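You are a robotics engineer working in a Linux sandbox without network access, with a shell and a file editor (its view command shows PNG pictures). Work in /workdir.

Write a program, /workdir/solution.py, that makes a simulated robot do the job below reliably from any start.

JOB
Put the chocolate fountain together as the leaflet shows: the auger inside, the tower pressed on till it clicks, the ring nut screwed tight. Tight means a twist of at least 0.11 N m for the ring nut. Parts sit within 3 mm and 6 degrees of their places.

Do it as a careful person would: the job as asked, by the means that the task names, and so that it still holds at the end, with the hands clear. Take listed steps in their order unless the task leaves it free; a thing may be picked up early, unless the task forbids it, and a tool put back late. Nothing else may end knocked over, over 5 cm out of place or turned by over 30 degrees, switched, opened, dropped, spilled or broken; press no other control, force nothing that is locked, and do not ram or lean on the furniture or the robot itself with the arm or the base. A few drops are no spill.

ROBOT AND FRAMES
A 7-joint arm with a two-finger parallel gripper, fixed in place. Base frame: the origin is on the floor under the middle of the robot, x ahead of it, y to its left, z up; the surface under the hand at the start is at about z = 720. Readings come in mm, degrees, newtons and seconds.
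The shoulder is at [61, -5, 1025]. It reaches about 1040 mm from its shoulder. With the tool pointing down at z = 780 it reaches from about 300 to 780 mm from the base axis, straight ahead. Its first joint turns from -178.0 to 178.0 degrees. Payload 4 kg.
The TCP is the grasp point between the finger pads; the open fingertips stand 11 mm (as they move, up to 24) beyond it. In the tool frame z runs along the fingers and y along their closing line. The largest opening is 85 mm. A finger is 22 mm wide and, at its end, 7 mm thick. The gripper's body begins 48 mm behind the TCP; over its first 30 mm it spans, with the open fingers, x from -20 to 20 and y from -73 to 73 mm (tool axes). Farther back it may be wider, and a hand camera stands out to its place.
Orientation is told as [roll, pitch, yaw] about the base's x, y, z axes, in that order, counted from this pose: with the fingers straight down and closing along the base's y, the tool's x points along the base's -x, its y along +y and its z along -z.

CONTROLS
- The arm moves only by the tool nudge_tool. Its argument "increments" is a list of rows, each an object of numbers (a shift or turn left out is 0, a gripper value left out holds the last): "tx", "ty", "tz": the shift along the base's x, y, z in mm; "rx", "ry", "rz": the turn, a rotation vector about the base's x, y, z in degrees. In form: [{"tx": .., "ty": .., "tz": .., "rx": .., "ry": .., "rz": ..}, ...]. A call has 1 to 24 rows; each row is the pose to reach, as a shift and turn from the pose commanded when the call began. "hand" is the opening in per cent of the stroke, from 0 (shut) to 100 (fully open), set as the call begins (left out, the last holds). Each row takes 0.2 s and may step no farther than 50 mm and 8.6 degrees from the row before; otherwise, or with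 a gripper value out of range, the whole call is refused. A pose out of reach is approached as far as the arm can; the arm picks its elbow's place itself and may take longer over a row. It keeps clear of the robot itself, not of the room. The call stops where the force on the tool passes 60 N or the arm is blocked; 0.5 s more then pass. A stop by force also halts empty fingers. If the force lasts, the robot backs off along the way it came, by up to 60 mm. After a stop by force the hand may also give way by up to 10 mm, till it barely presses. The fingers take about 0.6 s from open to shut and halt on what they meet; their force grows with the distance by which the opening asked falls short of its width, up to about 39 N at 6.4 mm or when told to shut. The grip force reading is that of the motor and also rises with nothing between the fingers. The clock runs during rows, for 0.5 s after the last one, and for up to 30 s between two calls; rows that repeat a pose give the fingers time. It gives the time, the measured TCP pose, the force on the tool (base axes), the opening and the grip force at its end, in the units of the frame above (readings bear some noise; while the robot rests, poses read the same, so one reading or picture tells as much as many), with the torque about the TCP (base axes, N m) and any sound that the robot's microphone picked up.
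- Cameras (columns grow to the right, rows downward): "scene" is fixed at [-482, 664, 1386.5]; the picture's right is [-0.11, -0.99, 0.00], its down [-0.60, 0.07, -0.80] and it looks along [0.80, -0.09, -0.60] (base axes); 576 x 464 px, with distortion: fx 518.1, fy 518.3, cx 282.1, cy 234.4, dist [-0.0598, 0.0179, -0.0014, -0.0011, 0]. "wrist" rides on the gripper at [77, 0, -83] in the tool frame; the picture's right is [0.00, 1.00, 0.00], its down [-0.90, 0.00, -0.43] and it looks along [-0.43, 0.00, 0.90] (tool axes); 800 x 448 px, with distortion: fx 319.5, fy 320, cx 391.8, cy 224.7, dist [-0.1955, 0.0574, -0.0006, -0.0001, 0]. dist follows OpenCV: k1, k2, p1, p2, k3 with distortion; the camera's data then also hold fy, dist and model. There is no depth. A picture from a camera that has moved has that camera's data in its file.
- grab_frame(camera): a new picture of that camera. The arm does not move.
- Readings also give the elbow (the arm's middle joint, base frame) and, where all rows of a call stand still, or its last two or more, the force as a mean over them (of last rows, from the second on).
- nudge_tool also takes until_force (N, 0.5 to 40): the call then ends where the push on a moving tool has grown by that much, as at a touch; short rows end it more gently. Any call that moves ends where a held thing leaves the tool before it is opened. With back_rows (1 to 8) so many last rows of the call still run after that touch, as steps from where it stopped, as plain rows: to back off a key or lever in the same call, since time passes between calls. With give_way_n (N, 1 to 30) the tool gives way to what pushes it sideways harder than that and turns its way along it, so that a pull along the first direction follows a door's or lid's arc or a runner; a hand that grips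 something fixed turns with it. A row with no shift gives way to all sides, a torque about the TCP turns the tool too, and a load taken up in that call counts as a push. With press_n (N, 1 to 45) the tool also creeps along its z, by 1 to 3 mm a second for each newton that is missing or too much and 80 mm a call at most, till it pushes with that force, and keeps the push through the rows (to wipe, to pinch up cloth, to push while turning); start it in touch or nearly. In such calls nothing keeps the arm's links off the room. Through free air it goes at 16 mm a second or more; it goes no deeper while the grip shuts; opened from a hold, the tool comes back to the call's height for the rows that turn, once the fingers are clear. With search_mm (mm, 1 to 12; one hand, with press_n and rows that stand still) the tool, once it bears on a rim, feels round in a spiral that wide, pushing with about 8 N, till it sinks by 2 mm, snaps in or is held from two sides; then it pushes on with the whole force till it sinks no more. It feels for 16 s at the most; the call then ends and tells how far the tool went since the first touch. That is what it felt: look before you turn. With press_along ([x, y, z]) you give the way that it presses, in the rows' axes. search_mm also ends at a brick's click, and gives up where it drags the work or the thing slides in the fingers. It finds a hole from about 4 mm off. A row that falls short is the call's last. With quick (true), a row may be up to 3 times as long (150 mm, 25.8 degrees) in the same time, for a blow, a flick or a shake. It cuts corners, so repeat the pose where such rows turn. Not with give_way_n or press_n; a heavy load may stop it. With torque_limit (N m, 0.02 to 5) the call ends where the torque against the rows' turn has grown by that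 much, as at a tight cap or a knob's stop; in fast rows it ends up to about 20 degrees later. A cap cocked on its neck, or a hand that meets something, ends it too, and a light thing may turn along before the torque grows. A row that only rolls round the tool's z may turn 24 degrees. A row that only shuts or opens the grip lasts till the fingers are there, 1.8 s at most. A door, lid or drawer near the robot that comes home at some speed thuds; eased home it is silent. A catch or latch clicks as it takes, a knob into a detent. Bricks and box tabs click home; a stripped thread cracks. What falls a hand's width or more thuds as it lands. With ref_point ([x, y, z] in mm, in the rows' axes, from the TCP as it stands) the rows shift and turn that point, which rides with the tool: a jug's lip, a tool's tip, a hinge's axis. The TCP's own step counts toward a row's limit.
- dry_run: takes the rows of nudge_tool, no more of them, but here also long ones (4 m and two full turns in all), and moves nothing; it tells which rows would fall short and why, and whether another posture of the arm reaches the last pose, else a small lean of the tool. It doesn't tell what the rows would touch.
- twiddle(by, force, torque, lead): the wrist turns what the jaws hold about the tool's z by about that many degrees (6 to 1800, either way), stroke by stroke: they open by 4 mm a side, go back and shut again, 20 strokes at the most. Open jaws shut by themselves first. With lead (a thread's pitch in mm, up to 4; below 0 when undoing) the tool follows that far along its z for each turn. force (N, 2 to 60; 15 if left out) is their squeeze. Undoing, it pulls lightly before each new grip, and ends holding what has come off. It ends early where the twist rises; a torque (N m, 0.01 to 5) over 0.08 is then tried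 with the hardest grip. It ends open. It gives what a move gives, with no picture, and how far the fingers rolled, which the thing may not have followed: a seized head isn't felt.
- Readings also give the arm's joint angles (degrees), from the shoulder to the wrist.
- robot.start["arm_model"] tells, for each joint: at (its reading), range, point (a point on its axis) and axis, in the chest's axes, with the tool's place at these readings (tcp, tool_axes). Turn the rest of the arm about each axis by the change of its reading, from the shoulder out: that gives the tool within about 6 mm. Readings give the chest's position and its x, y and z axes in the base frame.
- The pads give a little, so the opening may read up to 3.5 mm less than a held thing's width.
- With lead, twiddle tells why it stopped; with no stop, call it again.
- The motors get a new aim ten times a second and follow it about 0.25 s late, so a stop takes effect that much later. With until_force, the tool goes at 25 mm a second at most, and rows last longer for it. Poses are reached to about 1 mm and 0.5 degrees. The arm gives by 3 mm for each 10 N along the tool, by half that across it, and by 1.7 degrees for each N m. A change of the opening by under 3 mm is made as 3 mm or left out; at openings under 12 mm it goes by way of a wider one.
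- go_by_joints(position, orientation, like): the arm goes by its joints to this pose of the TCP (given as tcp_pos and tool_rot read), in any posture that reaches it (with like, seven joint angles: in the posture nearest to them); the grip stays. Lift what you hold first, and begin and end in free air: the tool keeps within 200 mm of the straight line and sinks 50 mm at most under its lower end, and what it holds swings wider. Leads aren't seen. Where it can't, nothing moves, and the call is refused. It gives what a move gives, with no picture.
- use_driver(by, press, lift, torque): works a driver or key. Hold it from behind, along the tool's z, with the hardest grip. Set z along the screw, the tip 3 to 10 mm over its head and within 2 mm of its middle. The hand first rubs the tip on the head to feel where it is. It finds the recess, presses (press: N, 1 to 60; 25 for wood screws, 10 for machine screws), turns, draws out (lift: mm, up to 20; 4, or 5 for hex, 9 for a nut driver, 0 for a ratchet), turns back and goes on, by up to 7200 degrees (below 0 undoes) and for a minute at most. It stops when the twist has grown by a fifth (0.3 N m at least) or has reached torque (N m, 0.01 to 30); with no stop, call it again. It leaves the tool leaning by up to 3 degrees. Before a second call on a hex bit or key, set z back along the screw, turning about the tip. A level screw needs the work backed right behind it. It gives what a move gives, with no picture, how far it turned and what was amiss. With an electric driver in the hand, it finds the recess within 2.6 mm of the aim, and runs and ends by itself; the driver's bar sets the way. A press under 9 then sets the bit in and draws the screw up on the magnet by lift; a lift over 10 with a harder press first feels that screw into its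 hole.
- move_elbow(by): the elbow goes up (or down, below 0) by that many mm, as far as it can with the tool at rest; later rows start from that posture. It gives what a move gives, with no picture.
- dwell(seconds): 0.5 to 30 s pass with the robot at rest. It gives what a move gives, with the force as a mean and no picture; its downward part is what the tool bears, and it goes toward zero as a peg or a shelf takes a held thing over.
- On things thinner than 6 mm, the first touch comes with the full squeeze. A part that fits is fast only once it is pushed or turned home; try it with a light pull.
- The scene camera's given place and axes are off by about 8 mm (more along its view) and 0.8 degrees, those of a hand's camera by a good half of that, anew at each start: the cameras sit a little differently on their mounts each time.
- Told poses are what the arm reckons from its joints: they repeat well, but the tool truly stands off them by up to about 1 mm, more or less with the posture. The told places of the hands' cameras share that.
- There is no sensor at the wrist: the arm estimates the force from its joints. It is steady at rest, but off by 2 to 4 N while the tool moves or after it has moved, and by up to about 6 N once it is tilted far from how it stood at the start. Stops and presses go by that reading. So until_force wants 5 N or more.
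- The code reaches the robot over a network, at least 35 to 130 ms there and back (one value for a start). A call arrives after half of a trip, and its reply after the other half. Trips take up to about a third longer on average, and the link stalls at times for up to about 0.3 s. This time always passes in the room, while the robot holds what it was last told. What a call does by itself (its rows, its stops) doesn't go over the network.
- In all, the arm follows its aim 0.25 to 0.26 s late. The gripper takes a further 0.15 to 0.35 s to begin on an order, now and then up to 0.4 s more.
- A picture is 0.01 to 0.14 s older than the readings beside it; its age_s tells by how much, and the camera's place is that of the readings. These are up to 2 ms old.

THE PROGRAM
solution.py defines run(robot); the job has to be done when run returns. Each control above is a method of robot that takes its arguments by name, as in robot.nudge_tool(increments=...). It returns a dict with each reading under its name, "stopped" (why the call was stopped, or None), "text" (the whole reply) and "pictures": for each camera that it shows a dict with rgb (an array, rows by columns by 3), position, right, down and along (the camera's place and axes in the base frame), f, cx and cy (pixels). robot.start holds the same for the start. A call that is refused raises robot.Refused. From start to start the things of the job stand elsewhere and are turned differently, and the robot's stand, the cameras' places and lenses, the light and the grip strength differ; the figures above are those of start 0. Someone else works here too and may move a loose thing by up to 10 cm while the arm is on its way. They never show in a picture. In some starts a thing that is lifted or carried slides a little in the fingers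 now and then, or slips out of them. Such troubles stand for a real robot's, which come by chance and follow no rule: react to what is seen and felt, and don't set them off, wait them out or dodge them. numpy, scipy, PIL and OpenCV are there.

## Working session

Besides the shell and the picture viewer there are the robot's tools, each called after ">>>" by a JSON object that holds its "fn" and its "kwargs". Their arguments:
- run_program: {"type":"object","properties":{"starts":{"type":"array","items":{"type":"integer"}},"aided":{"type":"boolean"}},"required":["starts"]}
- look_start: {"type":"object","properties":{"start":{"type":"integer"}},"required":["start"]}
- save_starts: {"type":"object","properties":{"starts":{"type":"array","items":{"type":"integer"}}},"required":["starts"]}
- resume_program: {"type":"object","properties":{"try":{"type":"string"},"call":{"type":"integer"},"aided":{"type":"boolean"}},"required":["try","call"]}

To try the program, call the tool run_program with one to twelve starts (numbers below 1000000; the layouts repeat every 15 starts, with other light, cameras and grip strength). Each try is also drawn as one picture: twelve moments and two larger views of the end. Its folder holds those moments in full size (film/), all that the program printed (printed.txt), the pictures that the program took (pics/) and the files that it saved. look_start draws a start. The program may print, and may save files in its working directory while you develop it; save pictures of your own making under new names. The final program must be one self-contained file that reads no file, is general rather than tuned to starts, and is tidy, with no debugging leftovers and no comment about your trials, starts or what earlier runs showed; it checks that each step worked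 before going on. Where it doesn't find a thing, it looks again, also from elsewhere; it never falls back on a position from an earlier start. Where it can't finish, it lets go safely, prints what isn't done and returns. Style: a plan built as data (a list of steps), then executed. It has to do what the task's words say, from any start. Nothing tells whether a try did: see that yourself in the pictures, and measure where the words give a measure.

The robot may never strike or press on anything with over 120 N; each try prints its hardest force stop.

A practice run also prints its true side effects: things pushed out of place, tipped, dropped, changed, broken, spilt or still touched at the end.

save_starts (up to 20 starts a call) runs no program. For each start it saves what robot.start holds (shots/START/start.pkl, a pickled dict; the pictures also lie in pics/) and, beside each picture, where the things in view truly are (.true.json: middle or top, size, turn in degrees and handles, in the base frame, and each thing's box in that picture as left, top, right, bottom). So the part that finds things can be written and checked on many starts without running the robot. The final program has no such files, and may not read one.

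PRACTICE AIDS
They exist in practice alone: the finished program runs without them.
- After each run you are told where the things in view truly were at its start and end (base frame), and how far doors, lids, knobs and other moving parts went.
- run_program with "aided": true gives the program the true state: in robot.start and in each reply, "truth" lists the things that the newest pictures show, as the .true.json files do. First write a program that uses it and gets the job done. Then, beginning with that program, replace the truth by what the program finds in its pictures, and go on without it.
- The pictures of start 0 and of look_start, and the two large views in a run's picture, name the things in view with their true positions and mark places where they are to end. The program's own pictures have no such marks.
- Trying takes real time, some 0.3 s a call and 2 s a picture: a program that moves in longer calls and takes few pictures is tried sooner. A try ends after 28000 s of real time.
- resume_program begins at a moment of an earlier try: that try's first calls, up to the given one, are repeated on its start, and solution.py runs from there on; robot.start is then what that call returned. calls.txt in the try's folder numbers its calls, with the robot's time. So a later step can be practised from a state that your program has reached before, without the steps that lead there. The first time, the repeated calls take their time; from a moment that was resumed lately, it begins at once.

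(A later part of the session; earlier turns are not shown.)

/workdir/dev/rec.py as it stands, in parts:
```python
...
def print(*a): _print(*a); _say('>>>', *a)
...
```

```bash
cd /workdir; sed -n 105,200p runs/087_start11/log.txt | cut -c1-220; cat runs/087_start11/printed.txt | head -20
```

```text
[428 p76 753s] TRUTH {'ring nut': ([492.0, 555.0, 735.0], 12)}
[428 p76 753s] TAKE ring nut cost 35 lean 7 open 56 [ 54.  66.   0.  50.   4.  58. -15.]
[433 p77 761s]   close look 0.82 [-0.5 -0.5  0. ] 0.4deg ERR [-1.1 -0.6  0.2] tilt 13/12
[441 p78 772s]   grip [ 0.1 -0.1 -0.7] 0.9deg sup 0.72 at [132.2  26.2  33.1] tilt 13.5 ERR [-1.1 -0.4  0.9] tilt 14/12
[441 p78 772s]   gap 38.9
[445 p78 782s] DROP ring nut [ 89.3 -55.3 162.5]
[446 p78 784s] nudge_tool heard thud |  [444.7, 467.4, 921.4] [0.2, -1.2, -0.7] 58.9 
[447 p78 787s] >>> set the ring nut on its thread: the ring nut has left the fingers
[461 p82 806s] SEARCHED {'ring nut': ([582.0, 426.0, 738.0], 1)}
[461 p82 806s] TRUTH {'ring nut': ([583.0, 426.0, 737.0], 180)}
[461 p82 806s] TAKE ring nut cost 20 lean 9 open 56 [40. 60.  0. 64.  1. 48.  0.]
[465 p83 814s]   close look 0.75 [ 0.2 -0.5 -0. ] 0.9deg ERR [-1.1 -0.3  0.9] tilt 0/180
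[471 p84 822s]   grip [-0.7 -0.2  0.2] 1.5deg sup 0.73 at [ 225.2 -101.    34.8] tilt 1.5 ERR [-0.9 -1.3  0.7] tilt 1/180
[471 p84 822s]   gap 39.2
[477 p85 832s]   grip [ 0.1 -0.5  0.5] 0.6deg sup 0.64 at [ -0.6   0.2 217.8] tilt 0.5 ERR [-1.3 -0.4  0. ] tilt 1/178
[479 p85 836s]   lower [  0.2   0.2 217.8] -> [  0.3   0.3 204.4] F [-0.2  0.6 -1.6]
[481 p86 837s]   grip [0.2 0.3 0.1] 0.7deg sup 0.64 at [  0.3   0.5 204.7] tilt 0.7 ERR [-1.1 -1.2  0.3] tilt 1/179
[487 p86 844s]   lower [  0.1  -0.4 205.1] -> [  0.1  -0.  190. ] F [-1.3 -1.3 -0.7]
[491 p87 849s]   SEAT ring nut ('[-2.3 -2.9 -0.1] 12.4deg', '0.49') ERR [-1.2 -1.5  6.6] tilt 12/180 ERR [-0.4 -0.4  0.9] tilt 0/0
[491 p87 849s] >>> set the ring nut on its thread: the ring nut does not sit right
[495 p88 855s] TRUTH {'ring nut': ([357.0, 527.0, 921.0], 180)}
[495 p88 855s] TAKE ring nut cost 40 lean 4 open 56 [60. 49.  0. 49. -1. 86. -5.]
[499 p89 862s]   close look 0.64 [ 2.3  2.8 -6.1] 10.9deg ERR [-0.3 -0.3  0.7] tilt 2/180
[509 p90 875s]   grip [-0.  -0.2  0.1] 0.5deg sup 0.62 at [  0.   -0.4 217.5] tilt 1.2 ERR [-0.5 -0.5  0.3] tilt 1/180
[509 p90 875s]   gap 39.6
[512 p91 878s]   grip [ 0.2 -0.  -0.2] 0.2deg sup 0.60 at [  0.    0.3 218.3] tilt 0.2 ERR [-0.4 -0.1  0.5] tilt 0/179
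[518 p91 884s]   lower [  0.2   0.1 218.7] -> [ -0.5   0.1 204.4] F [-0.8 -0.3 -0.1]
[520 p92 885s]   grip [-0.2  0.2  0.3] 0.8deg sup 0.57 at [ -0.6  -0.2 204.5] tilt 0.6 ERR [-1.1 -0.8  0.7] tilt 1/179
[522 p92 890s]   lower [  0.    0.2 204.9] -> [ -0.    0.  190.2] F [ 0.4 -1.3 -0.9]
[526 p93 894s]   SEAT ring nut ('[0.3 0.4 0.7] 4.6deg', '0.46') ERR [-0.9 -0.5  7.7] tilt 5/180 ERR [-0.5 -0.3  1. ] tilt 0/0
[526 p93 894s] >>> set the ring nut on its thread: the ring nut does not sit right
[530 p94 900s] TRUTH {'ring nut': ([357.0, 527.0, 921.0], 180)}
[530 p94 900s] TAKE ring nut cost 40 lean 13 open 56 [ 64.  36.   0.  75.   7.  58. -32.]
[534 p95 906s]   close look 0.48 [ 0.3 -0.2  0.7] 3.2deg ERR [-1.2 -0.7  8.4] tilt 8/180
[544 p96 918s]   grip [-2.7  0.2  7.1] 7.7deg sup 0.66 at [ -0.9  -0.2 210. ] tilt 0.5 ERR [-1.3 -0.5  0.2] tilt 0/180
[544 p96 918s]   gap 39.2
[548 p97 923s]   grip [-0.2 -0.4  0.6] 0.5deg sup 0.67 at [  0.1   0.5 217.4] tilt 0.6 ERR [-1.2 -1.  -0.5] tilt 1/180
[551 p97 927s]   lower [  0.    0.2 218.2] -> [  0.6   0.2 205.1] F [-2.1 -1.4 -1.5]
[553 p98 928s]   grip [-0.1 -0.   0. ] 0.3deg sup 0.68 at [  0.6   0.2 204.5] tilt 0.1 ERR [-0.8 -0.4  0.1] tilt 0/180
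[555 p98 932s]   lower [ -0.2  -0.1 204.4] -> [ -0.4  -0.7 191.1] F [-1.3 -1.8  0.3]
[559 p99 937s]   SEAT ring nut ('[ 0.4 -0.1 -0.9] 0.6deg', '0.63') ERR [-1.1 -0.7  5.9] tilt 1/180 ERR [-0.6 -0.6  0.8] tilt 0/0
[575 p100 966s] nudge_tool heard pop |  [357.7, 525.9, 957.6] [0.7, -1.6, 4.6] 31.1 
[588 p101 989s] nudge_tool heard None | stopped in row 8: TOUCH [357.0, 526.5, 940.2] [-3.2, -1.2, 0.3] 46.4 
[590 p101 994s] nudge_tool heard snap |  [357.5, 527.4, 938.8] [-0.9, -2.4, 25.3] 44.8 
[606 p102 1021s] nudge_tool heard pop |  [356.3, 526.8, 951.9] [0.6, -2.3, -1.1] 30.1 
[622 p103 1051s] nudge_tool heard None | stopped in row 8: TOUCH [356.7, 526.7, 940.1] [-0.2, -0.4, 1.2] 46.1 
[624 p103 1055s] nudge_tool heard snap |  [357.1, 527.9, 939.4] [-1.8, -2.4, 22.3] 42.5 
[627 p103 1060s] nudge_tool heard None | stopped in row 2: the held thing left the tool [356.6, 527.0, 939.1] [-1.1, -0.9, -0.2] 45.5 
[648 p104 1090s] nudge_tool heard pop |  [358.0, 527.8, 955.7] [1.1, 1.0, 5.8] 30.1 
[663 p105 1118s] nudge_tool heard None | stopped in row 8: TOUCH [357.0, 527.2, 940.0] [0.8, -1.3, -0.7] 45.5 
[665 p105 1123s] nudge_tool heard snap |  [358.0, 529.2, 939.0] [-2.7, -5.9, 23.3] 42.5 
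[684 p106 1153s] nudge_tool heard pop |  [358.6, 527.4, 955.4] [1.6, -0.7, 3.7] 30.1 
[700 p107 1183s] nudge_tool heard None | stopped in row 8: TOUCH [357.5, 526.4, 940.2] [0.0, -1.9, -0.8] 45.5 
[702 p107 1187s] nudge_tool heard snap |  [358.4, 527.6, 938.7] [-1.9, -4.0, 21.0] 43.6 
[723 p108 1219s] nudge_tool heard pop |  [357.7, 528.1, 956.5] [0.8, 0.1, 5.4] 30.4 
[739 p109 1248s] nudge_tool heard None | stopped in row 8: TOUCH [356.6, 526.6, 940.2] [-0.1, -0.7, -0.7] 46.1 
[741 p109 1252s] nudge_tool heard snap |  [356.9, 528.4, 938.8] [-2.1, -4.1, 23.4] 43.9 
[745 p109 1257s] nudge_tool heard None | stopped in row 1: the held thing left the tool [356.1, 526.8, 939.1] [-1.0, -1.7, 0.5] 46.1 
[762 p110 1283s] nudge_tool heard pop |  [357.3, 527.6, 955.4] [0.9, -1.8, 4.2] 30.4 
[773 p111 1309s] nudge_tool heard None | stopped in row 8: TOUCH [356.8, 527.4, 940.1] [-0.3, -2.0, 0.9] 46.4 
[775 p111 1312s] nudge_tool heard snap |  [357.8, 528.2, 938.9] [-2.9, -5.2, 24.9] 44.5 
[791 p112 1340s] nudge_tool heard pop |  [357.4, 527.1, 956.6] [-0.7, -2.9, 3.6] 31.1 
[802 p113 1365s] nudge_tool heard None | stopped in row 6: TOUCH [356.0, 526.3, 940.3] [-2.2, -1.2, 0.9] 46.4 
[804 p113 1370s] nudge_tool heard snap |  [356.2, 528.6, 939.1] [-3.8, -3.3, 23.1] 43.6 
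[828 p114 1405s] nudge_tool heard pop |  [357.3, 526.9, 953.8] [-0.9, -2.3, 2.2] 32.4 
[842 p115 1434s] nudge_tool heard None | stopped in row 8: TOUCH [356.7, 527.4, 940.0] [-1.7, -0.9, -1.6] 46.1 
[843 p115 1436s] nudge_tool heard snap |  [357.3, 528.4, 939.3] [-2.3, -0.6, 9.4] 42.8 
[861 p116 1464s] nudge_tool heard pop |  [357.4, 527.2, 954.1] [0.2, -2.2, 2.5] 31.7 
[873 p117 1491s] nudge_tool heard None | stopped in row 8: TOUCH [356.4, 525.8, 940.0] [-1.0, -1.7, 1.3] 46.1 
[875 p117 1495s] nudge_tool heard snap |  [357.2, 527.7, 938.9] [-3.4, -4.1, 24.4] 43.2 
[891 p119 1518s]   nut at [  2.1  -1.4 187.1] lean 0.4 J [ 68.2  45.1  17.3  58.1 -12.2  78.1 -77.7] ERR [ 2.5 -1.1  4.3] tilt 0/180
[895 p120 1525s]   nut at [ -0.8  -0.2 183.4] lean 0.2 J [ 51.8  46.6 -20.5  56.9  15.2  78.6  76.1] ERR [-0.4  0.   0.7] tilt 0/180
[899 p120 1530s]   NUT h 185.3 [  0.7  -0.8 185.3] tool [ 0.2 -0.2 17. ] J7 -1 ERR [ 1.1 -0.5  2.5] tilt 0/180
[902 p120 1554s] twiddle heard None |  [356.8, 526.7, 944.8] [-0.2, -1.5, -0.7] 58.0 300.0
[906 p121 1562s]   nut at [ -1.2  -0.7 183.5] lean 0.1 J [ 64.7  45.    9.5  57.4  -6.9  78.  -80.9] ERR [-1.8 -0.4  0.7] tilt 0/180
[910 p122 1569s]   nut at [ -0.   -0.6 183.5] lean 0.1 J [ 48.8  48.1 -28.3  56.1  20.8  80.2  73.2] ERR [-0.6 -0.4  0.8] tilt 0/180
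[916 p122 1576s]   NUT h 183.5 [ -0.6  -0.6 183.5] tool [ 0.9  0.7 17. ] J7 -4 ERR [-1.2 -0.4  0.7] tilt 0/180
[919 p122 1586s] twiddle heard None |  [355.3, 526.2, 942.6] [-1.6, -1.6, -1.0] 58.0 60.0
[923 p123 1592s]   nut at [ -0.6  -1.  183.3] lean 0.4 J [ 64.5  44.5   8.9  58.2  -6.4  77.3 -81.2] ERR [-1.2 -0.8  0.5] tilt 0/180
[927 p124 1599s]   nut at [  0.2  -1.  183.4] lean 0.2 J [ 48.7  48.  -28.8  56.4  21.5  80.1  73. ] ERR [-0.4 -0.7  0.7] tilt 0/180
[933 p124 1606s]   NUT h 183.3 [ -0.2  -1.  183.3] tool [ 0.4 -0.4 17.8] J7 -5 ERR [-0.8 -0.7  0.6] tilt 0/180
[936 p124 1616s] twiddle heard None |  [356.2, 526.8, 943.6] [0.6, -0.9, -1.3] 58.0 60.0
[940 p125 1622s]   nut at [ -0.5  -1.1 183.3] lean 0.1 J [ 64.2  44.9   8.4  57.4  -6.1  78.  -81.4] ERR [-1.1 -0.9  0.5] tilt 0/180
[944 p126 1629s]   nut at [  0.6  -1.1 183.4] lean 0.2 J [ 48.4  48.1 -29.2  56.4  21.4  80.2  72.8] ERR [-0.  -0.8  0.6] tilt 0/180
[950 p126 1636s]   NUT h 183.3 [  0.   -1.1 183.3] tool [-0.2 -1.  16.7] J7 -4 ERR [-0.6 -0.8  0.6] tilt 0/180
[953 p126 1646s] twiddle heard None |  [356.9, 526.7, 942.4] [-0.8, -1.5, -0.8] 58.0 60.0
[957 p127 1652s]   nut at [  0.7  -1.2 183.7] lean 0.4 J [ 64.4  45.1   8.4  57.   -5.7  78.4 -81.9] ERR [-0.9 -1.   1. ] tilt 0/180
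[961 p128 1659s]   nut at [  1.1  -1.1 183.3] lean 0.1 J [ 48.6  48.3 -29.2  55.9  21.6  80.5  72.8] ERR [-0.5 -0.8  0.6] tilt 0/180
[963 p128 1663s]   NUT h 183.5 [  0.9  -1.1 183.5] tool [ 0.1 -0.  17.2] J7 -4 ERR [-0.7 -0.9  0.8] tilt 0/180
[966 p128 1672s] twiddle heard None |  [357.1, 526.9, 942.5] [-0.3, -2.3, -0.7] 58.0 60.0
[970 p129 1678s]   nut at [  0.5  -1.  183.4] lean 0.1 J [ 64.   44.8   8.   57.6  -5.9  77.8 -81.4] ERR [-1.1 -0.7  0.6] tilt 0/180
[974 p130 1686s]   nut at [  1.2  -0.9 183.3] lean 0.2 J [ 48.2  48.  -29.5  56.7  21.8  79.7  72.7] ERR [-0.4 -0.7  0.5] tilt 0/180
[976 p130 1690s]   NUT h 183.3 [  0.9  -1.  183.3] tool [ 0.2  0.1 16.8] J7 -4 ERR [-0.7 -0.7  0.6] tilt 0/180
[979 p130 1699s] twiddle heard None |  [356.6, 526.7, 942.3] [-0.6, -0.1, -0.3] 58.0 60.0
[983 p131 1705s]   nut at [ -0.8  -0.9 183.3] lean 0.2 J [ 64.1  44.8   8.   57.4  -5.6  77.9 -81.7] ERR [-1.4 -0.7  0.5] tilt 0/180
[987 p132 1712s]   nut at [  0.3  -0.9 183.2] lean 0.2 J [ 48.3  48.3 -29.6  56.2  21.8  80.3  72.6] ERR [-0.3 -0.6  0.5] tilt 0/180
slide the large tier down the tower: the large tier has left the fingers
slide the small tier down the tower: the small tier has left the fingers
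put the crown on: the crown has left the fingers
set the ring nut on its thread: the ring nut has left the fingers
set the ring nut on its thread: the ring nut does not sit right
set the ring nut on its thread: the ring nut does not sit right
screw the ring nut tight: the ring nut is not tight yet
screw the ring nut tight: the ring nut is not tight yet
screw the ring nut tight: the tower has come loose
screw the ring nut tight: the tower has come loose
screw the ring nut tight: the ring nut is not tight yet
screw the ring nut tight: the tower has come loose
screw the ring nut tight: the tower has come loose
screw the ring nut tight: the ring nut is not tight yet
screw the ring nut tight: the tower has come loose
screw the ring nut tight: the tower has come loose
screw the ring nut tight: the tower has come loose
screw the ring nut tight: the tower has come loose
screw the ring nut tight: the ring nut is not tight yet
screw the ring nut tight: the tower has come loose
```

```bash
cd /workdir; cat dev/calls.py; python3 - <<'E'
import pickle
log,sn=pickle.load(open('runs/087_start11/snaps.pkl','rb'))
print(log[902][1], log[902][2]['text'])
print(log[919][1], log[919][2]['text'])
for i,s in enumerate(sn):
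    if i>=96 and i<135:
        t=s['truth']
        print(i,s['i'],{k:(t[k]['centre'],t[k].get('turn'),t[k].get('tilt')) for k in ('ring nut','tower','crown') if k in t})
print(sn[120]['truth'].get('ring nut'))
E
```

```text
import sys,pickle,glob,numpy as np
log,S=pickle.load(open(sorted(glob.glob(f'/workdir/runs/*{sys.argv[1]}*'))[-1]+'/snaps.pkl','rb'))
for a in sys.argv[2:]:
  lo,hi=map(int,a.split('-'))
  for i in range(lo,hi+1):
    n,kw,r=log[i]
    if n in('grab_frame','dwell') or isinstance(r,str): continue
    k={a:(round(b,1) if isinstance(b,float) else b) for a,b in kw.items() if a not in('increments','like','position','orientation','press_along')}
    inc=kw.get('increments'); inc=inc and (len(inc),[round(inc[-1].get(c,0),1) for c in('tx','ty','tz')])
    print(i,n[:5],inc or '',k or '',r['tcp_pos'],'F',r['ft_force'],r['finger_gap'],r['grip_force'],r.get('heard') or '',(r['stopped'] or '').replace('the force on the tool changed by as much as was asked', 'TOUCH')[:45])
  print()
{'by': 300.0, 'force': 2, 'torque': 0.2, 'lead': 2.0} time: 1554.4
tcp_pos: [356.8, 526.7, 944.8]
tool_rot: [-0.2, 0.0, 120.2]
ft_force: [-0.2, -1.5, -0.7]
mean force: [-0.35, -1.55, -0.74]
torque: [0.04, -0.14, 0.11]
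finger_gap: 58.0
grip_force: 0.1
joint angles: [68.5, 45.3, 18.1, 58.2, -12.9, 78.1, -112.7]
elbow: [175.0, 277.0, 1319.9]
chest position: [0.1, -0.0, 1024.9]
chest axes: [[1.0, 0.0, 0.0], [0.0, 1.0, 0.0], [0.0, 0.0, 1.0]]
fingers rolled: 300.0
strokes: 3
{'by': 60.0, 'force': 2, 'torque': 0.2, 'lead': 2.0} time: 1586.0
tcp_pos: [355.3, 526.2, 942.6]
tool_rot: [0.2, -0.3, -179.5]
ft_force: [-1.6, -1.6, -1.0]
mean force: [-1.35, -1.25, 0.08]
torque: [0.17, -0.2, 0.14]
finger_gap: 58.0
grip_force: 0.1
joint angles: [62.1, 45.1, 3.6, 57.6, -2.8, 77.6, -58.4]
elbow: [204.8, 260.9, 1321.2]
chest position: [0.1, -0.0, 1024.9]
chest axes: [[1.0, 0.0, 0.0], [0.0, 1.0, 0.0], [0.0, 0.0, 1.0]]
fingers rolled: 60.0
strokes: 1
96 544 {'ring nut': ([357.0, 527.0, 948.0], None, 180), 'tower': ([357.0, 527.0, 854.0], None, 0), 'crown': ([357.0, 527.0, 912.0], None, 0)}
97 548 {'ring nut': ([358.0, 528.0, 956.0], None, 180), 'tower': ([357.0, 527.0, 854.0], None, 0), 'crown': ([357.0, 527.0, 912.0], None, 0)}
98 553 {'ring nut': ([358.0, 527.0, 943.0], None, 180), 'tower': ([357.0, 527.0, 854.0], None, 0), 'crown': ([357.0, 527.0, 912.0], None, 0)}
99 559 {'ring nut': ([358.0, 527.0, 921.0], None, 180), 'tower': ([357.0, 527.0, 854.0], None, 0), 'crown': ([357.0, 527.0, 912.0], None, 0)}
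100 564 {'ring nut': ([358.0, 527.0, 921.0], None, 180), 'tower': ([357.0, 527.0, 854.0], None, 0), 'crown': ([357.0, 527.0, 912.0], None, 0)}
101 583 {'ring nut': ([357.0, 526.0, 922.0], None, 180), 'tower': ([357.0, 527.0, 855.0], None, 0), 'crown': ([357.0, 527.0, 913.0], None, 0)}
102 601 {'ring nut': ([357.0, 527.0, 921.0], None, 180), 'tower': ([357.0, 527.0, 854.0], None, 0), 'crown': ([357.0, 527.0, 912.0], None, 0)}
103 615 {'ring nut': ([358.0, 528.0, 922.0], None, 180), 'tower': ([357.0, 527.0, 855.0], None, 0), 'crown': ([358.0, 528.0, 913.0], None, 0)}
104 635 {'ring nut': ([358.0, 528.0, 921.0], None, 180), 'tower': ([357.0, 527.0, 854.0], None, 0), 'crown': ([358.0, 528.0, 912.0], None, 0)}
105 657 {'ring nut': ([357.0, 527.0, 922.0], None, 180), 'tower': ([357.0, 527.0, 855.0], None, 0), 'crown': ([357.0, 527.0, 913.0], None, 0)}
106 676 {'ring nut': ([356.0, 527.0, 921.0], None, 180), 'tower': ([357.0, 527.0, 854.0], None, 0), 'crown': ([356.0, 527.0, 912.0], None, 0)}
107 693 {'ring nut': ([356.0, 527.0, 922.0], None, 180), 'tower': ([357.0, 527.0, 855.0], None, 0), 'crown': ([356.0, 527.0, 913.0], None, 0)}
108 713 {'ring nut': ([357.0, 528.0, 921.0], None, 180), 'tower': ([357.0, 527.0, 854.0], None, 0), 'crown': ([357.0, 528.0, 912.0], None, 0)}
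109 732 {'ring nut': ([357.0, 528.0, 922.0], None, 180), 'tower': ([357.0, 527.0, 855.0], None, 0), 'crown': ([357.0, 528.0, 913.0], None, 0)}
110 753 {'ring nut': ([357.0, 526.0, 921.0], None, 180), 'tower': ([357.0, 527.0, 854.0], None, 0), 'crown': ([357.0, 528.0, 912.0], None, 0)}
111 771 {'ring nut': ([356.0, 527.0, 922.0], None, 180), 'tower': ([357.0, 527.0, 855.0], None, 0), 'crown': ([357.0, 528.0, 913.0], None, 0)}
112 786 {'ring nut': ([357.0, 528.0, 921.0], None, 180), 'tower': ([357.0, 527.0, 854.0], None, 0), 'crown': ([357.0, 528.0, 912.0], None, 0)}
113 800 {'ring nut': ([358.0, 527.0, 922.0], None, 180), 'tower': ([357.0, 527.0, 855.0], None, 0), 'crown': ([357.0, 528.0, 913.0], None, 0)}
114 814 {'ring nut': ([357.0, 527.0, 921.0], None, 180), 'tower': ([357.0, 527.0, 854.0], None, 0), 'crown': ([357.0, 527.0, 912.0], None, 0)}
115 837 {'ring nut': ([357.0, 528.0, 922.0], None, 180), 'tower': ([357.0, 527.0, 855.0], None, 0), 'crown': ([357.0, 527.0, 913.0], None, 0)}
116 852 {'ring nut': ([358.0, 527.0, 927.0], None, 169), 'tower': ([357.0, 527.0, 854.0], None, 0), 'crown': ([357.0, 528.0, 912.0], None, 0)}
117 870 {'ring nut': ([357.0, 527.0, 922.0], None, 180), 'tower': ([357.0, 527.0, 855.0], None, 0), 'crown': ([356.0, 528.0, 913.0], None, 0)}
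118 886 {'ring nut': ([356.0, 527.0, 921.0], None, 180), 'tower': ([357.0, 527.0, 854.0], None, 0), 'crown': ([356.0, 528.0, 912.0], None, 0)}
119 891 {'ring nut': ([356.0, 527.0, 921.0], None, 180), 'tower': ([357.0, 527.0, 854.0], None, 0), 'crown': ([356.0, 528.0, 912.0], None, 0)}
120 895 {'ring nut': ([356.0, 527.0, 921.0], None, 180), 'tower': ([357.0, 527.0, 854.0], None, 0), 'crown': ([356.0, 528.0, 912.0], None, 0)}
121 906 {'ring nut': ([357.0, 527.0, 921.0], None, 180), 'tower': ([357.0, 527.0, 854.0], None, 0), 'crown': ([357.0, 528.0, 912.0], None, 0)}
122 910 {'ring nut': ([357.0, 527.0, 921.0], None, 180), 'tower': ([357.0, 527.0, 854.0], None, 0), 'crown': ([357.0, 528.0, 912.0], None, 0)}
123 923 {'ring nut': ([357.0, 527.0, 921.0], None, 180), 'tower': ([357.0, 527.0, 854.0], None, 0), 'crown': ([357.0, 528.0, 912.0], None, 0)}
124 927 {'ring nut': ([357.0, 527.0, 921.0], None, 180), 'tower': ([357.0, 527.0, 854.0], None, 0), 'crown': ([357.0, 528.0, 912.0], None, 0)}
125 940 {'ring nut': ([357.0, 527.0, 921.0], None, 180), 'tower': ([357.0, 527.0, 854.0], None, 0), 'crown': ([357.0, 528.0, 912.0], None, 0)}
126 944 {'ring nut': ([357.0, 527.0, 921.0], None, 180), 'tower': ([357.0, 527.0, 854.0], None, 0), 'crown': ([357.0, 528.0, 912.0], None, 0)}
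127 957 {'ring nut': ([358.0, 527.0, 921.0], None, 180), 'tower': ([357.0, 527.0, 854.0], None, 0), 'crown': ([357.0, 528.0, 912.0], None, 0)}
128 961 {'ring nut': ([358.0, 527.0, 921.0], None, 180), 'tower': ([357.0, 527.0, 854.0], None, 0), 'crown': ([357.0, 528.0, 912.0], None, 0)}
129 970 {'ring nut': ([358.0, 527.0, 921.0], None, 180), 'tower': ([357.0, 527.0, 854.0], None, 0), 'crown': ([357.0, 528.0, 912.0], None, 0)}
130 974 {'ring nut': ([358.0, 527.0, 921.0], None, 180), 'tower': ([357.0, 527.0, 854.0], None, 0), 'crown': ([357.0, 528.0, 912.0], None, 0)}
131 983 {'ring nut': ([357.0, 527.0, 921.0], None, 180), 'tower': ([357.0, 527.0, 854.0], None, 0), 'crown': ([357.0, 527.0, 912.0], None, 0)}
132 987 {'ring nut': ([357.0, 527.0, 921.0], None, 180), 'tower': ([357.0, 527.0, 854.0], None, 0), 'crown': ([357.0, 527.0, 912.0], None, 0)}
133 996 {'ring nut': ([358.0, 527.0, 921.0], None, 180), 'tower': ([357.0, 527.0, 854.0], None, 0), 'crown': ([357.0, 527.0, 912.0], None, 0)}
134 1000 {'ring nut': ([358.0, 527.0, 921.0], None, 180), 'tower': ([357.0, 527.0, 854.0], None, 0), 'crown': ([357.0, 527.0, 912.0], None, 0)}
{'name': 'ring nut', 'centre': [356.0, 527.0, 921.0], 'size': [40.0, 40.0, 22.0], 'yaw': -14.0, 'tilt': 180, 'foot_top_z': [910.0, 932.0]}
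```

```bash
cd /workdir; sed -n 310,545p dev/src/h_job.py
```

```text
    def way_out(self, name, pose, world):
        """The straight move that frees the part from this pose: upward, or slanting away from the fountain."""
        if self.is_on_axis(pose, 20) and pose.tilt < 30:
            return self.on_axis(max(PLACES[name].gates[0], self.height_of(pose) + 10)).p - pose.p
        skin, ways = pose.outer(SHAPES[name].skin), []
        outward = unit((pose.outer(SHAPES[name].middle) - world["base"].p) * [1, 1, 0])
        for slant in np.radians((0, 20, 40, 60, 80)):
            way, rooms = np.zeros(3), []
            while len(rooms) < 50 and (len(rooms) < 7 or rooms[-1] < 9 or way[2] < 15):
                way = way + 5 * (np.cos(slant) * UP + np.sin(slant) * outward)
                rooms.append(distance_of(skin + way, world, [name]))
            ways.append((min(*rooms, 1.0) - 0.5 * slant - 0.01 * len(rooms), way))
        return max(ways, key=lambda way: way[0])[1]

    def fitting_grips(self, name, world):
        """The grips with which the part can be put on the fountain, each with the cost of doing so."""
        place = PLACES[name]
        seats = [holds(name, self.on_axis(place.seat), [grip], place.rise, world, 30) for grip in GRIPS[name]]
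        return [replace(ways[0].grip, cost=ways[0].cost) for ways in seats if ways]

    def picks(self, name, grips, world, least_room=2.0):
        """The holds with these grips on the part where it is now, the best first."""
        return holds(name, world[name], grips, self.way_out(name, world[name], world), world, least_room=least_room)

    def first_in_reach(self, holds, approach):
        """The first of the holds to which there is a clear way; those that have failed before come last.

        Approach gives the pose from which a hold is entered.
        """
        def has_failed(hold):
            return any(np.linalg.norm(hold.tool.p - tool.p) < 20 and angle_from(hold.tool, tool) < 25
                       for tool in self.failed_tools)

        for hold in sorted(holds, key=has_failed)[:10]:
            if self.route_to(approach(hold.tool)):
                return hold
        raise Trouble("there is no clear way for the hand")

    def close_in(self, name, hold):
        """Brings the fingers to the part, after a last look at it."""
        seen_at = self.world[name]
        self.failed_tools.append(hold.tool)
        self.travel(backed_off(hold.tool))
        self.arm.set_gap(hold.grip.opening)
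        self.look_closely(name)
        pose = self.world[name]
        tool = hold.tool.turned(swing(seen_at.axis, pose.axis), seen_at.p).shifted(pose.p - seen_at.p)
        if hold_cost(name, hold.grip, tool, np.zeros(3), self.world, least_room=0.8) is None:
            raise Trouble(f"the {name} has to be taken another way")
        self.check(self.arm.glide(backed_off(tool, 10), pace=5, until_force=12))
        self.check(self.arm.glide(tool, pace=2, until_force=12))
        self.arm.settle(tool, 0.6)

    def take(self, name, hold):
        self.close_in(name, hold)
        self.arm.set_gap(0)
        pose = self.world.pop(name)
        if not max(hold.grip.width - 3, 1) < self.arm.gap < hold.grip.width + 4.5:
            raise Trouble(f"the fingers did not shut on the {name} as planned")
        self.held, self.grip = name, replace(hold.grip, tool=pose.inverse() @ self.arm.tool, width=self.arm.gap)
        self.check(self.arm.glide(self.arm.tool.shifted(self.way_out(name, pose, self.world)), pace=6))
        self.failed_tools.clear()
        self.measure_grip(self.arm.look())

    def release(self, on_edge=False):
        """Lets go of the part and draws the hand back along its fingers.

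        A part on its edge leans on the lower finger. The opening fingers are turned down, so that it slides off.
        """
        self.world[self.held], self.held = self.held_pose(), None
        self.arm.set_gap(self.grip.opening)
        tool = self.arm.tool
        for share in (0.4, 0.8) if on_edge else ():
            self.arm.draw_back(tool.turned(turn(share * turn_of(swing(tool.axis, -UP))), tool.at(fingertip(0))))
            self.arm.set_gap(self.arm.gap + 25)
        self.arm.draw_back(backed_off(self.arm.tool), pace=8)

    def spare_places(self, name, poses, worlds):
        """Poses on the board at which the part lies free in all these worlds, the roomiest and nearest first."""
        board, places = self.world["board"], []
        spots = board.outer(grid(steps_within(120, 20), steps_within(300, 20), [0]))
        for spot, rest in product(spots, poses[::3]):
            pose = rest.shifted(spot)
            skin = pose.outer(SHAPES[name].skin[::3])
            if (np.abs(board.inner(skin)[:, :2]) < np.add(BOARD_TOP[-1][:2], (0, 15))).all():
                room = min(distance_of(skin, world, [name, "board"]) for world in worlds)
                places.append((room - 0.15 * abs(np.hypot(*(spot - SHOULDER)[:2]) - 520), room, pose))
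        return [pose for _, room, pose in sorted(places, key=lambda place: -place[0]) if room > 8]

    def world_before(self, name):
        """The world as it will be when the part's turn has come."""
        return {**self.world, **{other: self.on_axis(PLACES[other].seat) for other in parts_before(name)}}

    def layings(self, name, grips):
        """The holds with these grips that lay the part where it can be taken for the fountain, the best first.

        A part that can't be laid level is let go on its edge, so that it falls the right way up.
        """
        later, plans = self.world_before(name), []
        fitting, places = self.fitting_grips(name, later), self.spare_places(name, rests(name)[0], (self.world, later))
        for tilt in (0, 25, 40, 50, 60):
            for pose in places[:30] if tilt else places:
                spot = np.r_[pose.outer(SHAPES[name].middle)[:2], BOARD_Z]
                turns = [spin(toward) @ spin(tilt, 1) @ pose.R for toward in range(0, 360, 30)]
                poses = [resting(name, axes).shifted(spot) for axes in turns] if tilt else [pose]
                ways = [way for rest in poses for way in holds(name, rest, grips, LIFT, self.world)]
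                again = ways and holds(name, pose, fitting, LIFT, later)
                if again:
                    plans.append(min((replace(way, cost=way.cost + again[0].cost) for way in ways), key=cost_of))
                if len(plans) > 5:
                    break
            if plans:
                return sorted(plans, key=cost_of)
        raise Trouble(f"there is no room for the {name}")

    def open_layings(self, name):
        """The holds that lay the held part on its side, with room for the usual grips, the best first."""
        later, plans = self.world_before(name), []
        lying = next(poses for poses in rests(name) if is_lying(poses[0]))
        for pose in self.spare_places(name, lying, (self.world, later)):
            ways = holds(name, pose, [self.grip], LIFT, self.world)
            if ways and holds(name, pose, all_grips(name), LIFT, later, 20, 8):
                plans.append(ways[0])
            if len(plans) > 20:
                break
        return sorted(plans, key=lambda way: way.cost + 0.1 * angle_from(way.tool, self.arm.tool))

    def shifting_picks(self, name):
        """The holds with which the part is best taken to be laid elsewhere."""
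        picks = {id(grip.tool): ways for grip in all_grips(name) if (ways := self.picks(name, [grip], self.world))}
        if picks:
            chosen = self.layings(name, [replace(ways[0].grip, cost=ways[0].cost) for ways in picks.values()])[0].grip
            return picks[id(chosen.tool)]
        pose = self.world[name]
        grips = AWKWARD_GRIPS.get(name, []) if is_lying(pose) else []
        return holds(name, pose, grips, self.way_out(name, pose, self.world), self.world, step=5)

    def shift(self, name):
        """Moves the part to somewhere from where it can be put on the fountain, or else at least into the open."""
        if not self.held:
            picks = self.shifting_picks(name)
            if not picks:
                return self.uncover(name) if self.can_uncover(name) else self.drag(name)
            self.take(name, self.first_in_reach(picks, backed_off))
        ways = self.open_layings(name) if self.grip.awkward else self.layings(name, [self.grip])
        self.put_down(self.first_in_reach(ways, lambda tool: tool.shifted(LIFT)).tool)

    def can_uncover(self, name):
        skin = self.world[name].outer(SHAPES[name].skin)
        loose = {other: self.world[other] for other in self.mounted if "tower" not in self.mounted}
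        return distance_of(skin, loose, cap=100) < 70

    def uncover(self, name):
        """Takes the bowl off again, and first what stands in it, to get a part out from under its rim."""
        while self.mounted:
            self.shift(self.mounted.pop())
        if name in self.world:
            self.shift(name)
        raise Trouble(f"the bowl had to come off to get at the {name}")

    def drag(self, name):
        """Draws a part that the fingers can't get round into the open, with their shut tips in its hollow."""
        pose, plans = self.world[name], []
        skin = pose.outer(SHAPES[name].skin)
        least = min(distance_of(skin, self.world, [name]), 0) - 1
        for length, toward in product((50, 90, 130), range(0, 360, 20)):
            way = length * spin(toward)[:, 0]
            free = all(distance_of(skin + share * way, self.world, [name]) > least for share in np.linspace(0, 1, 14))
            if free and self.world["board"].inner(pose.p + way)[0] > -130:
                again = holds(name, pose.shifted(way), all_grips(name), LIFT, self.world, 20, 8)
                ways = again and holds(name, pose, hooks(name), way, self.world, 20)
                plans += [(ways[0].cost + again[0].cost + length / 10, way, ways)] if ways else []
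        if not plans or is_lying(pose):
            raise Trouble(f"the hand can't get at the {name}")
        _, way, ways = min(plans, key=lambda plan: plan[0])
        self.close_in(name, self.first_in_reach(ways, backed_off))
        del self.world[name]
        self.check(self.arm.glide(self.arm.tool.shifted(way), pace=5, until_force=10))
        self.arm.draw_back(backed_off(self.arm.tool.shifted(-4 * unit(way))), pace=8)

    def put_down(self, tool):
        name, planned = self.held, self.grip.tool
        self.travel(tool.shifted(LIFT))
        self.measure_grip(self.arm.look())
        sunk = min((tool @ grip.inverse()).outer(SHAPES[name].skin)[:, 2].min() for grip in (planned, self.grip.tool))
        self.feel(tool.shifted((BOARD_Z + 5 - sunk) * UP), 5, 8)
        self.feel(self.arm.tool.shifted(-9 * UP), 1.2, 5)
        self.release(on_edge=self.grip.width < 10 and abs(tool.R[2, 1]) > 0.5)
        pose, share = refined(name, self.world.pop(name), [self.arm.look()], self.world)
        if share > FOUND:
            self.world[name] = pose

    def make_room(self):
        """Moves any part out of the way that the hand could hardly get at once the fountain has grown beside it."""
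        for name in PLACES:
            grips = all_grips(name)
            if name in self.world and name not in self.mounted and self.held is None:
                if not self.picks(name, grips, self.world_before(name), 5) and self.picks(name, grips, self.world, 5):
                    self.shift(name)
            elif name == self.held:
                self.shift(name)

    # ------------------------------------------------------------ building

    def fetch(self, name):
        """Takes the part with a grip that suits its place, unless it is there. If need be, it is laid anew first."""
        for _ in range(3):
            self.take_stock()
            if name not in self.world:
                self.go_to_view(BASE_ON_BOARD.at(PLACES[name].seat + 20), 260, 0, 30)
                self.see_on_fountain(name)
            if self.is_seated(name, self.world[name]):
                return
            for other in self.lying_on(name):
                self.shift(other)
            if not self.seat_is_free(name):
                self.make_room()
            picks = self.picks(name, self.fitting_grips(name, self.world), self.world)
            if picks:
                return self.take(name, self.first_in_reach(picks, backed_off))
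            self.shift(name)
        raise Trouble(f"the {name} lies badly")

    def mount(self, name):
        """Puts the part on the fountain, and checks that it sits there. What has come off is put back first."""
        for earlier in parts_before(name):
            if earlier not in self.mounted:
                self.mount(earlier)
        well_held = self.held == name and not self.grip.awkward and not self.failed_tools
        if self.held and not (well_held and self.seat_is_free(name) and self.seat_holds(name)):
            self.shift(self.held)
        if not self.held:
            self.fetch(name)
        if self.held:
            self.insert(name)
```

```bash
cd /workdir; cat dev/src/g_grips.py; grep -n "ring nut" dev/src/[a-f]*.py
```

```text
# ---------------------------------------------------------------- ways to hold the parts

@dataclass(frozen=True)
class Grip:
    """A way to hold a part: the tool's pose in the part's frame, and the finger gaps when shut and when open.

    An awkward grip is good only for moving a lying part into the open.
    """
    tool: Pose
    width: float
    opening: float
    cost: float = 0.0
    awkward: bool = False


@dataclass(frozen=True)
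class Hold:
    """A grip at one of its headings round a part, with the tool's pose in the room."""
    grip: Grip
    tool: Pose
    cost: float


cost_of = attrgetter("cost")


def grip_at(axes, in_part, in_tool, width, opening, cost):
    """The grip that brings a point of the part to a point that is given from the middle of the fingertips."""
    return Grip(Pose(in_part - axes @ (in_tool + fingertip(width) * UP), axes), width, opening, cost)


def ring_grips(width, lowest, leans, cost=0.0):
    """Grips across a ring from above, with the pads' lowest corners at the given height. The first lean is best."""
    grips = []
    for lean, (play, tightness) in product(leans, ((16, 0), (8, 6))):
        sine = np.sin(np.radians(lean))
        aside = -5 * sine - lean / 10
        height = lowest + 11 * abs(sine) + aside * sine
        grips.append(grip_at(hand_turn(0, lean), height * UP, aside * EX, width, width + play,
                             cost + tightness + 0.3 * abs(lean - leans[0])))
    return grips


def side_grips(width, height, past, leans, cost=0.0):
    """Grips across a rod at the given height, with the fingertips so far past its axis. The first lean is best."""
    return [grip_at(hand_turn(0, lean), height * UP, -past * UP, width, width + play,
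                    cost + tightness + 0.3 * abs(wrapped(lean - leans[0])))
            for lean, (play, tightness) in product(leans, ((22, 0), (12, 6)))]


def awkward_grips(width, height, depth, cost=0.0):
    """Grips across a lying rod, leaning along it, with the pads' lowest corners so far past its axis."""
    grips = []
    for lean, side, (play, tightness) in product((0, 20, -20, 40, -40, 55, -55), (90, -90), ((12, 0), (7, 6))):
        past = (depth - 11 * np.sin(np.radians(abs(lean)))) / np.cos(np.radians(lean))
        grips.append(grip_at(hand_turn(0, side + lean), height * UP, -past * UP, width, width + play,
                             cost + tightness + 0.3 * abs(lean)))
    return [replace(grip, awkward=True) for grip in grips]


def end_grips(length):
    """Grips on the two ends of a lying ring."""
    return [replace(grip_at(spin(side, 0), length / 2 * UP, -4 * UP, length, length + play, tightness), awkward=True)
            for side, (play, tightness) in product((90, -90), ((14, 0), (8, 6)))]


def pinches(point, slope, width, plays, cost=0.0):
    """Pinches of a wall, with the fingertips at this point (radius, height) and the camera to either side.

    The hand leans outward by slope, from over the part.
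    """
    return [grip_at(spin(slope, 1) @ hand_turn(side, 0), np.array([point[0], 0, point[1]]), np.zeros(3), width,
                    width + play, cost + tightness)
            for side, (play, tightness) in product((90, -90), zip(plays, (0, 6)))]


def rim_pinches(radius):
    """Pinches of a tier's rim, along its slope."""
    inward = unit(np.array([-radius / 4, 9]))
    return pinches(np.array([radius - 0.5, 1]) + 12 * inward, 270 - bearing(inward), 3.5, (20, 12), 15)


def from_below(name, grips):
    """The same grips from the part's other end."""
    return [replace(grip, tool=Pose(2 * SHAPES[name].middle, spin(180, 0)) @ grip.tool) for grip in grips]


def hooks(name):
    """The shut fingertips in the part's hollow, from either end and leaning every way."""
    depth = max(SHAPES[name].height - 5, 10)
    grips = [grip_at(spin(aside, 0) @ hand_turn(0, lean), depth * UP, -3 * UP, 0, 0, 0.3 * np.hypot(aside, lean))
             for aside, lean in square(30, 15)[:, :2] if np.hypot(aside, lean) < 35]
    return grips + from_below(name, grips)


GRIPS = {
    "bowl": pinches((77.5, 18), 25, 6.0, (24, 16)),
    "auger": ring_grips(21, 100, (0, 12, -12, 24)) + side_grips(21, 100, 7, (65, 50, 78), 20),
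    "tower": side_grips(42.3, 66, 13, (68, 58, 76)) + side_grips(38.4, 91, 13, (70, 60, 80), 10),
    "large tier": ring_grips(50.6, 17.5, (50, 56)),
    "medium tier": ring_grips(46.8, 18, (15, 28, 40, 3)),
    "small tier": ring_grips(42, 18, (15, 28, 40, 3)),
    "crown": ring_grips(56.8, 1.5, (10, 22, 0, 35)) + ring_grips(56.8, 3.5, (10, 22, 0), 8),
    "ring nut": ring_grips(40, 8, (8, 0, 20, 32)) + side_grips(40, 13, 6, (70, 55), 40),
}
SHIFTING_GRIPS = {
    "tower": side_grips(42.3, 66, 13, (90, -90, 110, -110, -70)) + side_grips(46.4, 35, 13, (90, -90, 110, -110), 10),
    "auger": [grip for height, cost in ((61, 0), (85, 5), (37, 5), (110, 10), (12, 10))
              for grip in side_grips(21, height, 7, (90, -90, 110, -110, 70, -70), cost)],
    "large tier": ring_grips(50.6, 18, (15, 32, 0, -15, -32)) + rim_pinches(66),
    "medium tier": ring_grips(46.8, 18, (52, -15, -32)) + rim_pinches(53),
    "small tier": ring_grips(42, 18, (52, -15, -32)) + rim_pinches(41),
    "crown": (ring_grips(56.8, 1.5, (48, -15, -30)) + side_grips(56.8, 6, 6, (90, -90, 65, -65, 115, -115), 10)
              + from_below("crown", ring_grips(56.8, 1.2, (58, 50, 42), 15))),
    "ring nut": ring_grips(40, 10, (-12, -25, 45)) + side_grips(40, 11, 6, (90, -90, 110, -110), 10),
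}
AWKWARD_GRIPS = {
    "tower": [grip for width, height in ((46.6, 20), (42.3, 66), (38.4, 91), (34.6, 115), (30.4, 135))
              for grip in awkward_grips(width, height, 9, abs(height - 66) / 3)],
    "auger": [grip for height in (8, 35, 61, 85, 108) for grip in awkward_grips(21, height, 8, abs(height - 61) / 5)],
    "ring nut": awkward_grips(40, 11, 9) + end_grips(22),
}
BACK_OFF = 55.0


def all_grips(name):
    return GRIPS[name] + SHIFTING_GRIPS.get(name, [])


def backed_off(tool, by=BACK_OFF):
    return tool.shifted(-by * tool.axis)


def strain(joints):
    """How near the arm is to its limits, or to postures in which it can't move the tool finely."""
    _, _, _, elbow, roll, bend, twist = np.abs(joints)
    return (0.5 * max(25 - elbow, 0) + 0.4 * max(25 - bend, 0) + 0.3 * max(bend - 100, 0) + 0.3 * max(elbow - 130, 0)
            + 0.05 * roll + 0.3 * max(roll - 90, 0) + 0.01 * twist + 0.2 * max(twist - 150, 0))


def hold_cost(name, grip, tool, lift, world, least_room=2.0):
    """What speaks against taking or leaving a part so, and moving it straight by lift; None if it can't be."""
    path = [(tool, grip.width), (tool, grip.opening), (backed_off(tool, 25), grip.opening),
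            (backed_off(tool), grip.opening)] + [(tool.shifted(share * lift), grip.width) for share in (0.3, 0.6, 1)]
    postures = [joints_for(pose) for pose, _ in (path[0], path[3], path[-1])]
    if any(joints is None for joints in postures) or np.ptp(postures, axis=0).max() > 70:
        return None
    tips = tool.outer(hand_points(round(grip.width)))
    if tips[:, 2].min() < TABLE_Z + 0.7 or distance_of(tips, {"board": world["board"]}) < 0.7:
        return None
    room = 12.0
    for pose, gap in path:
        room = min(room, distance_of(pose.outer(hand_points(round(gap))), world, [name, "board"], cap=room))
        if room < least_room:
            return None
    return grip.cost + 0.4 * (12 - room) ** 2 + max(map(strain, postures)) + 25 * abs(tool.R[2, 1])


def holds(name, pose, grips, lift, world, step=10, least_room=2.0):
    """The ways in which the hand can be on the part at this pose, the best first."""
    found = []
    for grip, heading in product(grips, range(0, 360, step)):
        tool = pose @ Pose(R=spin(heading)) @ grip.tool
        cost = hold_cost(name, grip, tool, lift, world, least_room) if tool.axis[2] < -0.1 else None
        if cost is not None:
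            found.append(Hold(grip, tool, cost))
    return sorted(found, key=cost_of)
dev/src/a_base.py:1:"""Assembles the chocolate fountain: bowl, auger, tower, three tiers, crown and ring nut.
dev/src/b_shapes.py:220:    "ring nut": Round([(16, 0), (20, 0), (20, 22), (16, 22)], [(20, 22), (16, 22), (20, 0), (16, 0)],
dev/src/f_find.py:91:            "ring nut": [standing, lying(90, 15)]}.get(name, [standing, inverted])
dev/src/f_find.py:95:    """The part leaning every way. The ring nut's two ends are alike."""
dev/src/f_find.py:96:    step, most = np.degrees(9 / SHAPES[name].reach), 90 if name == "ring nut" else 180
```

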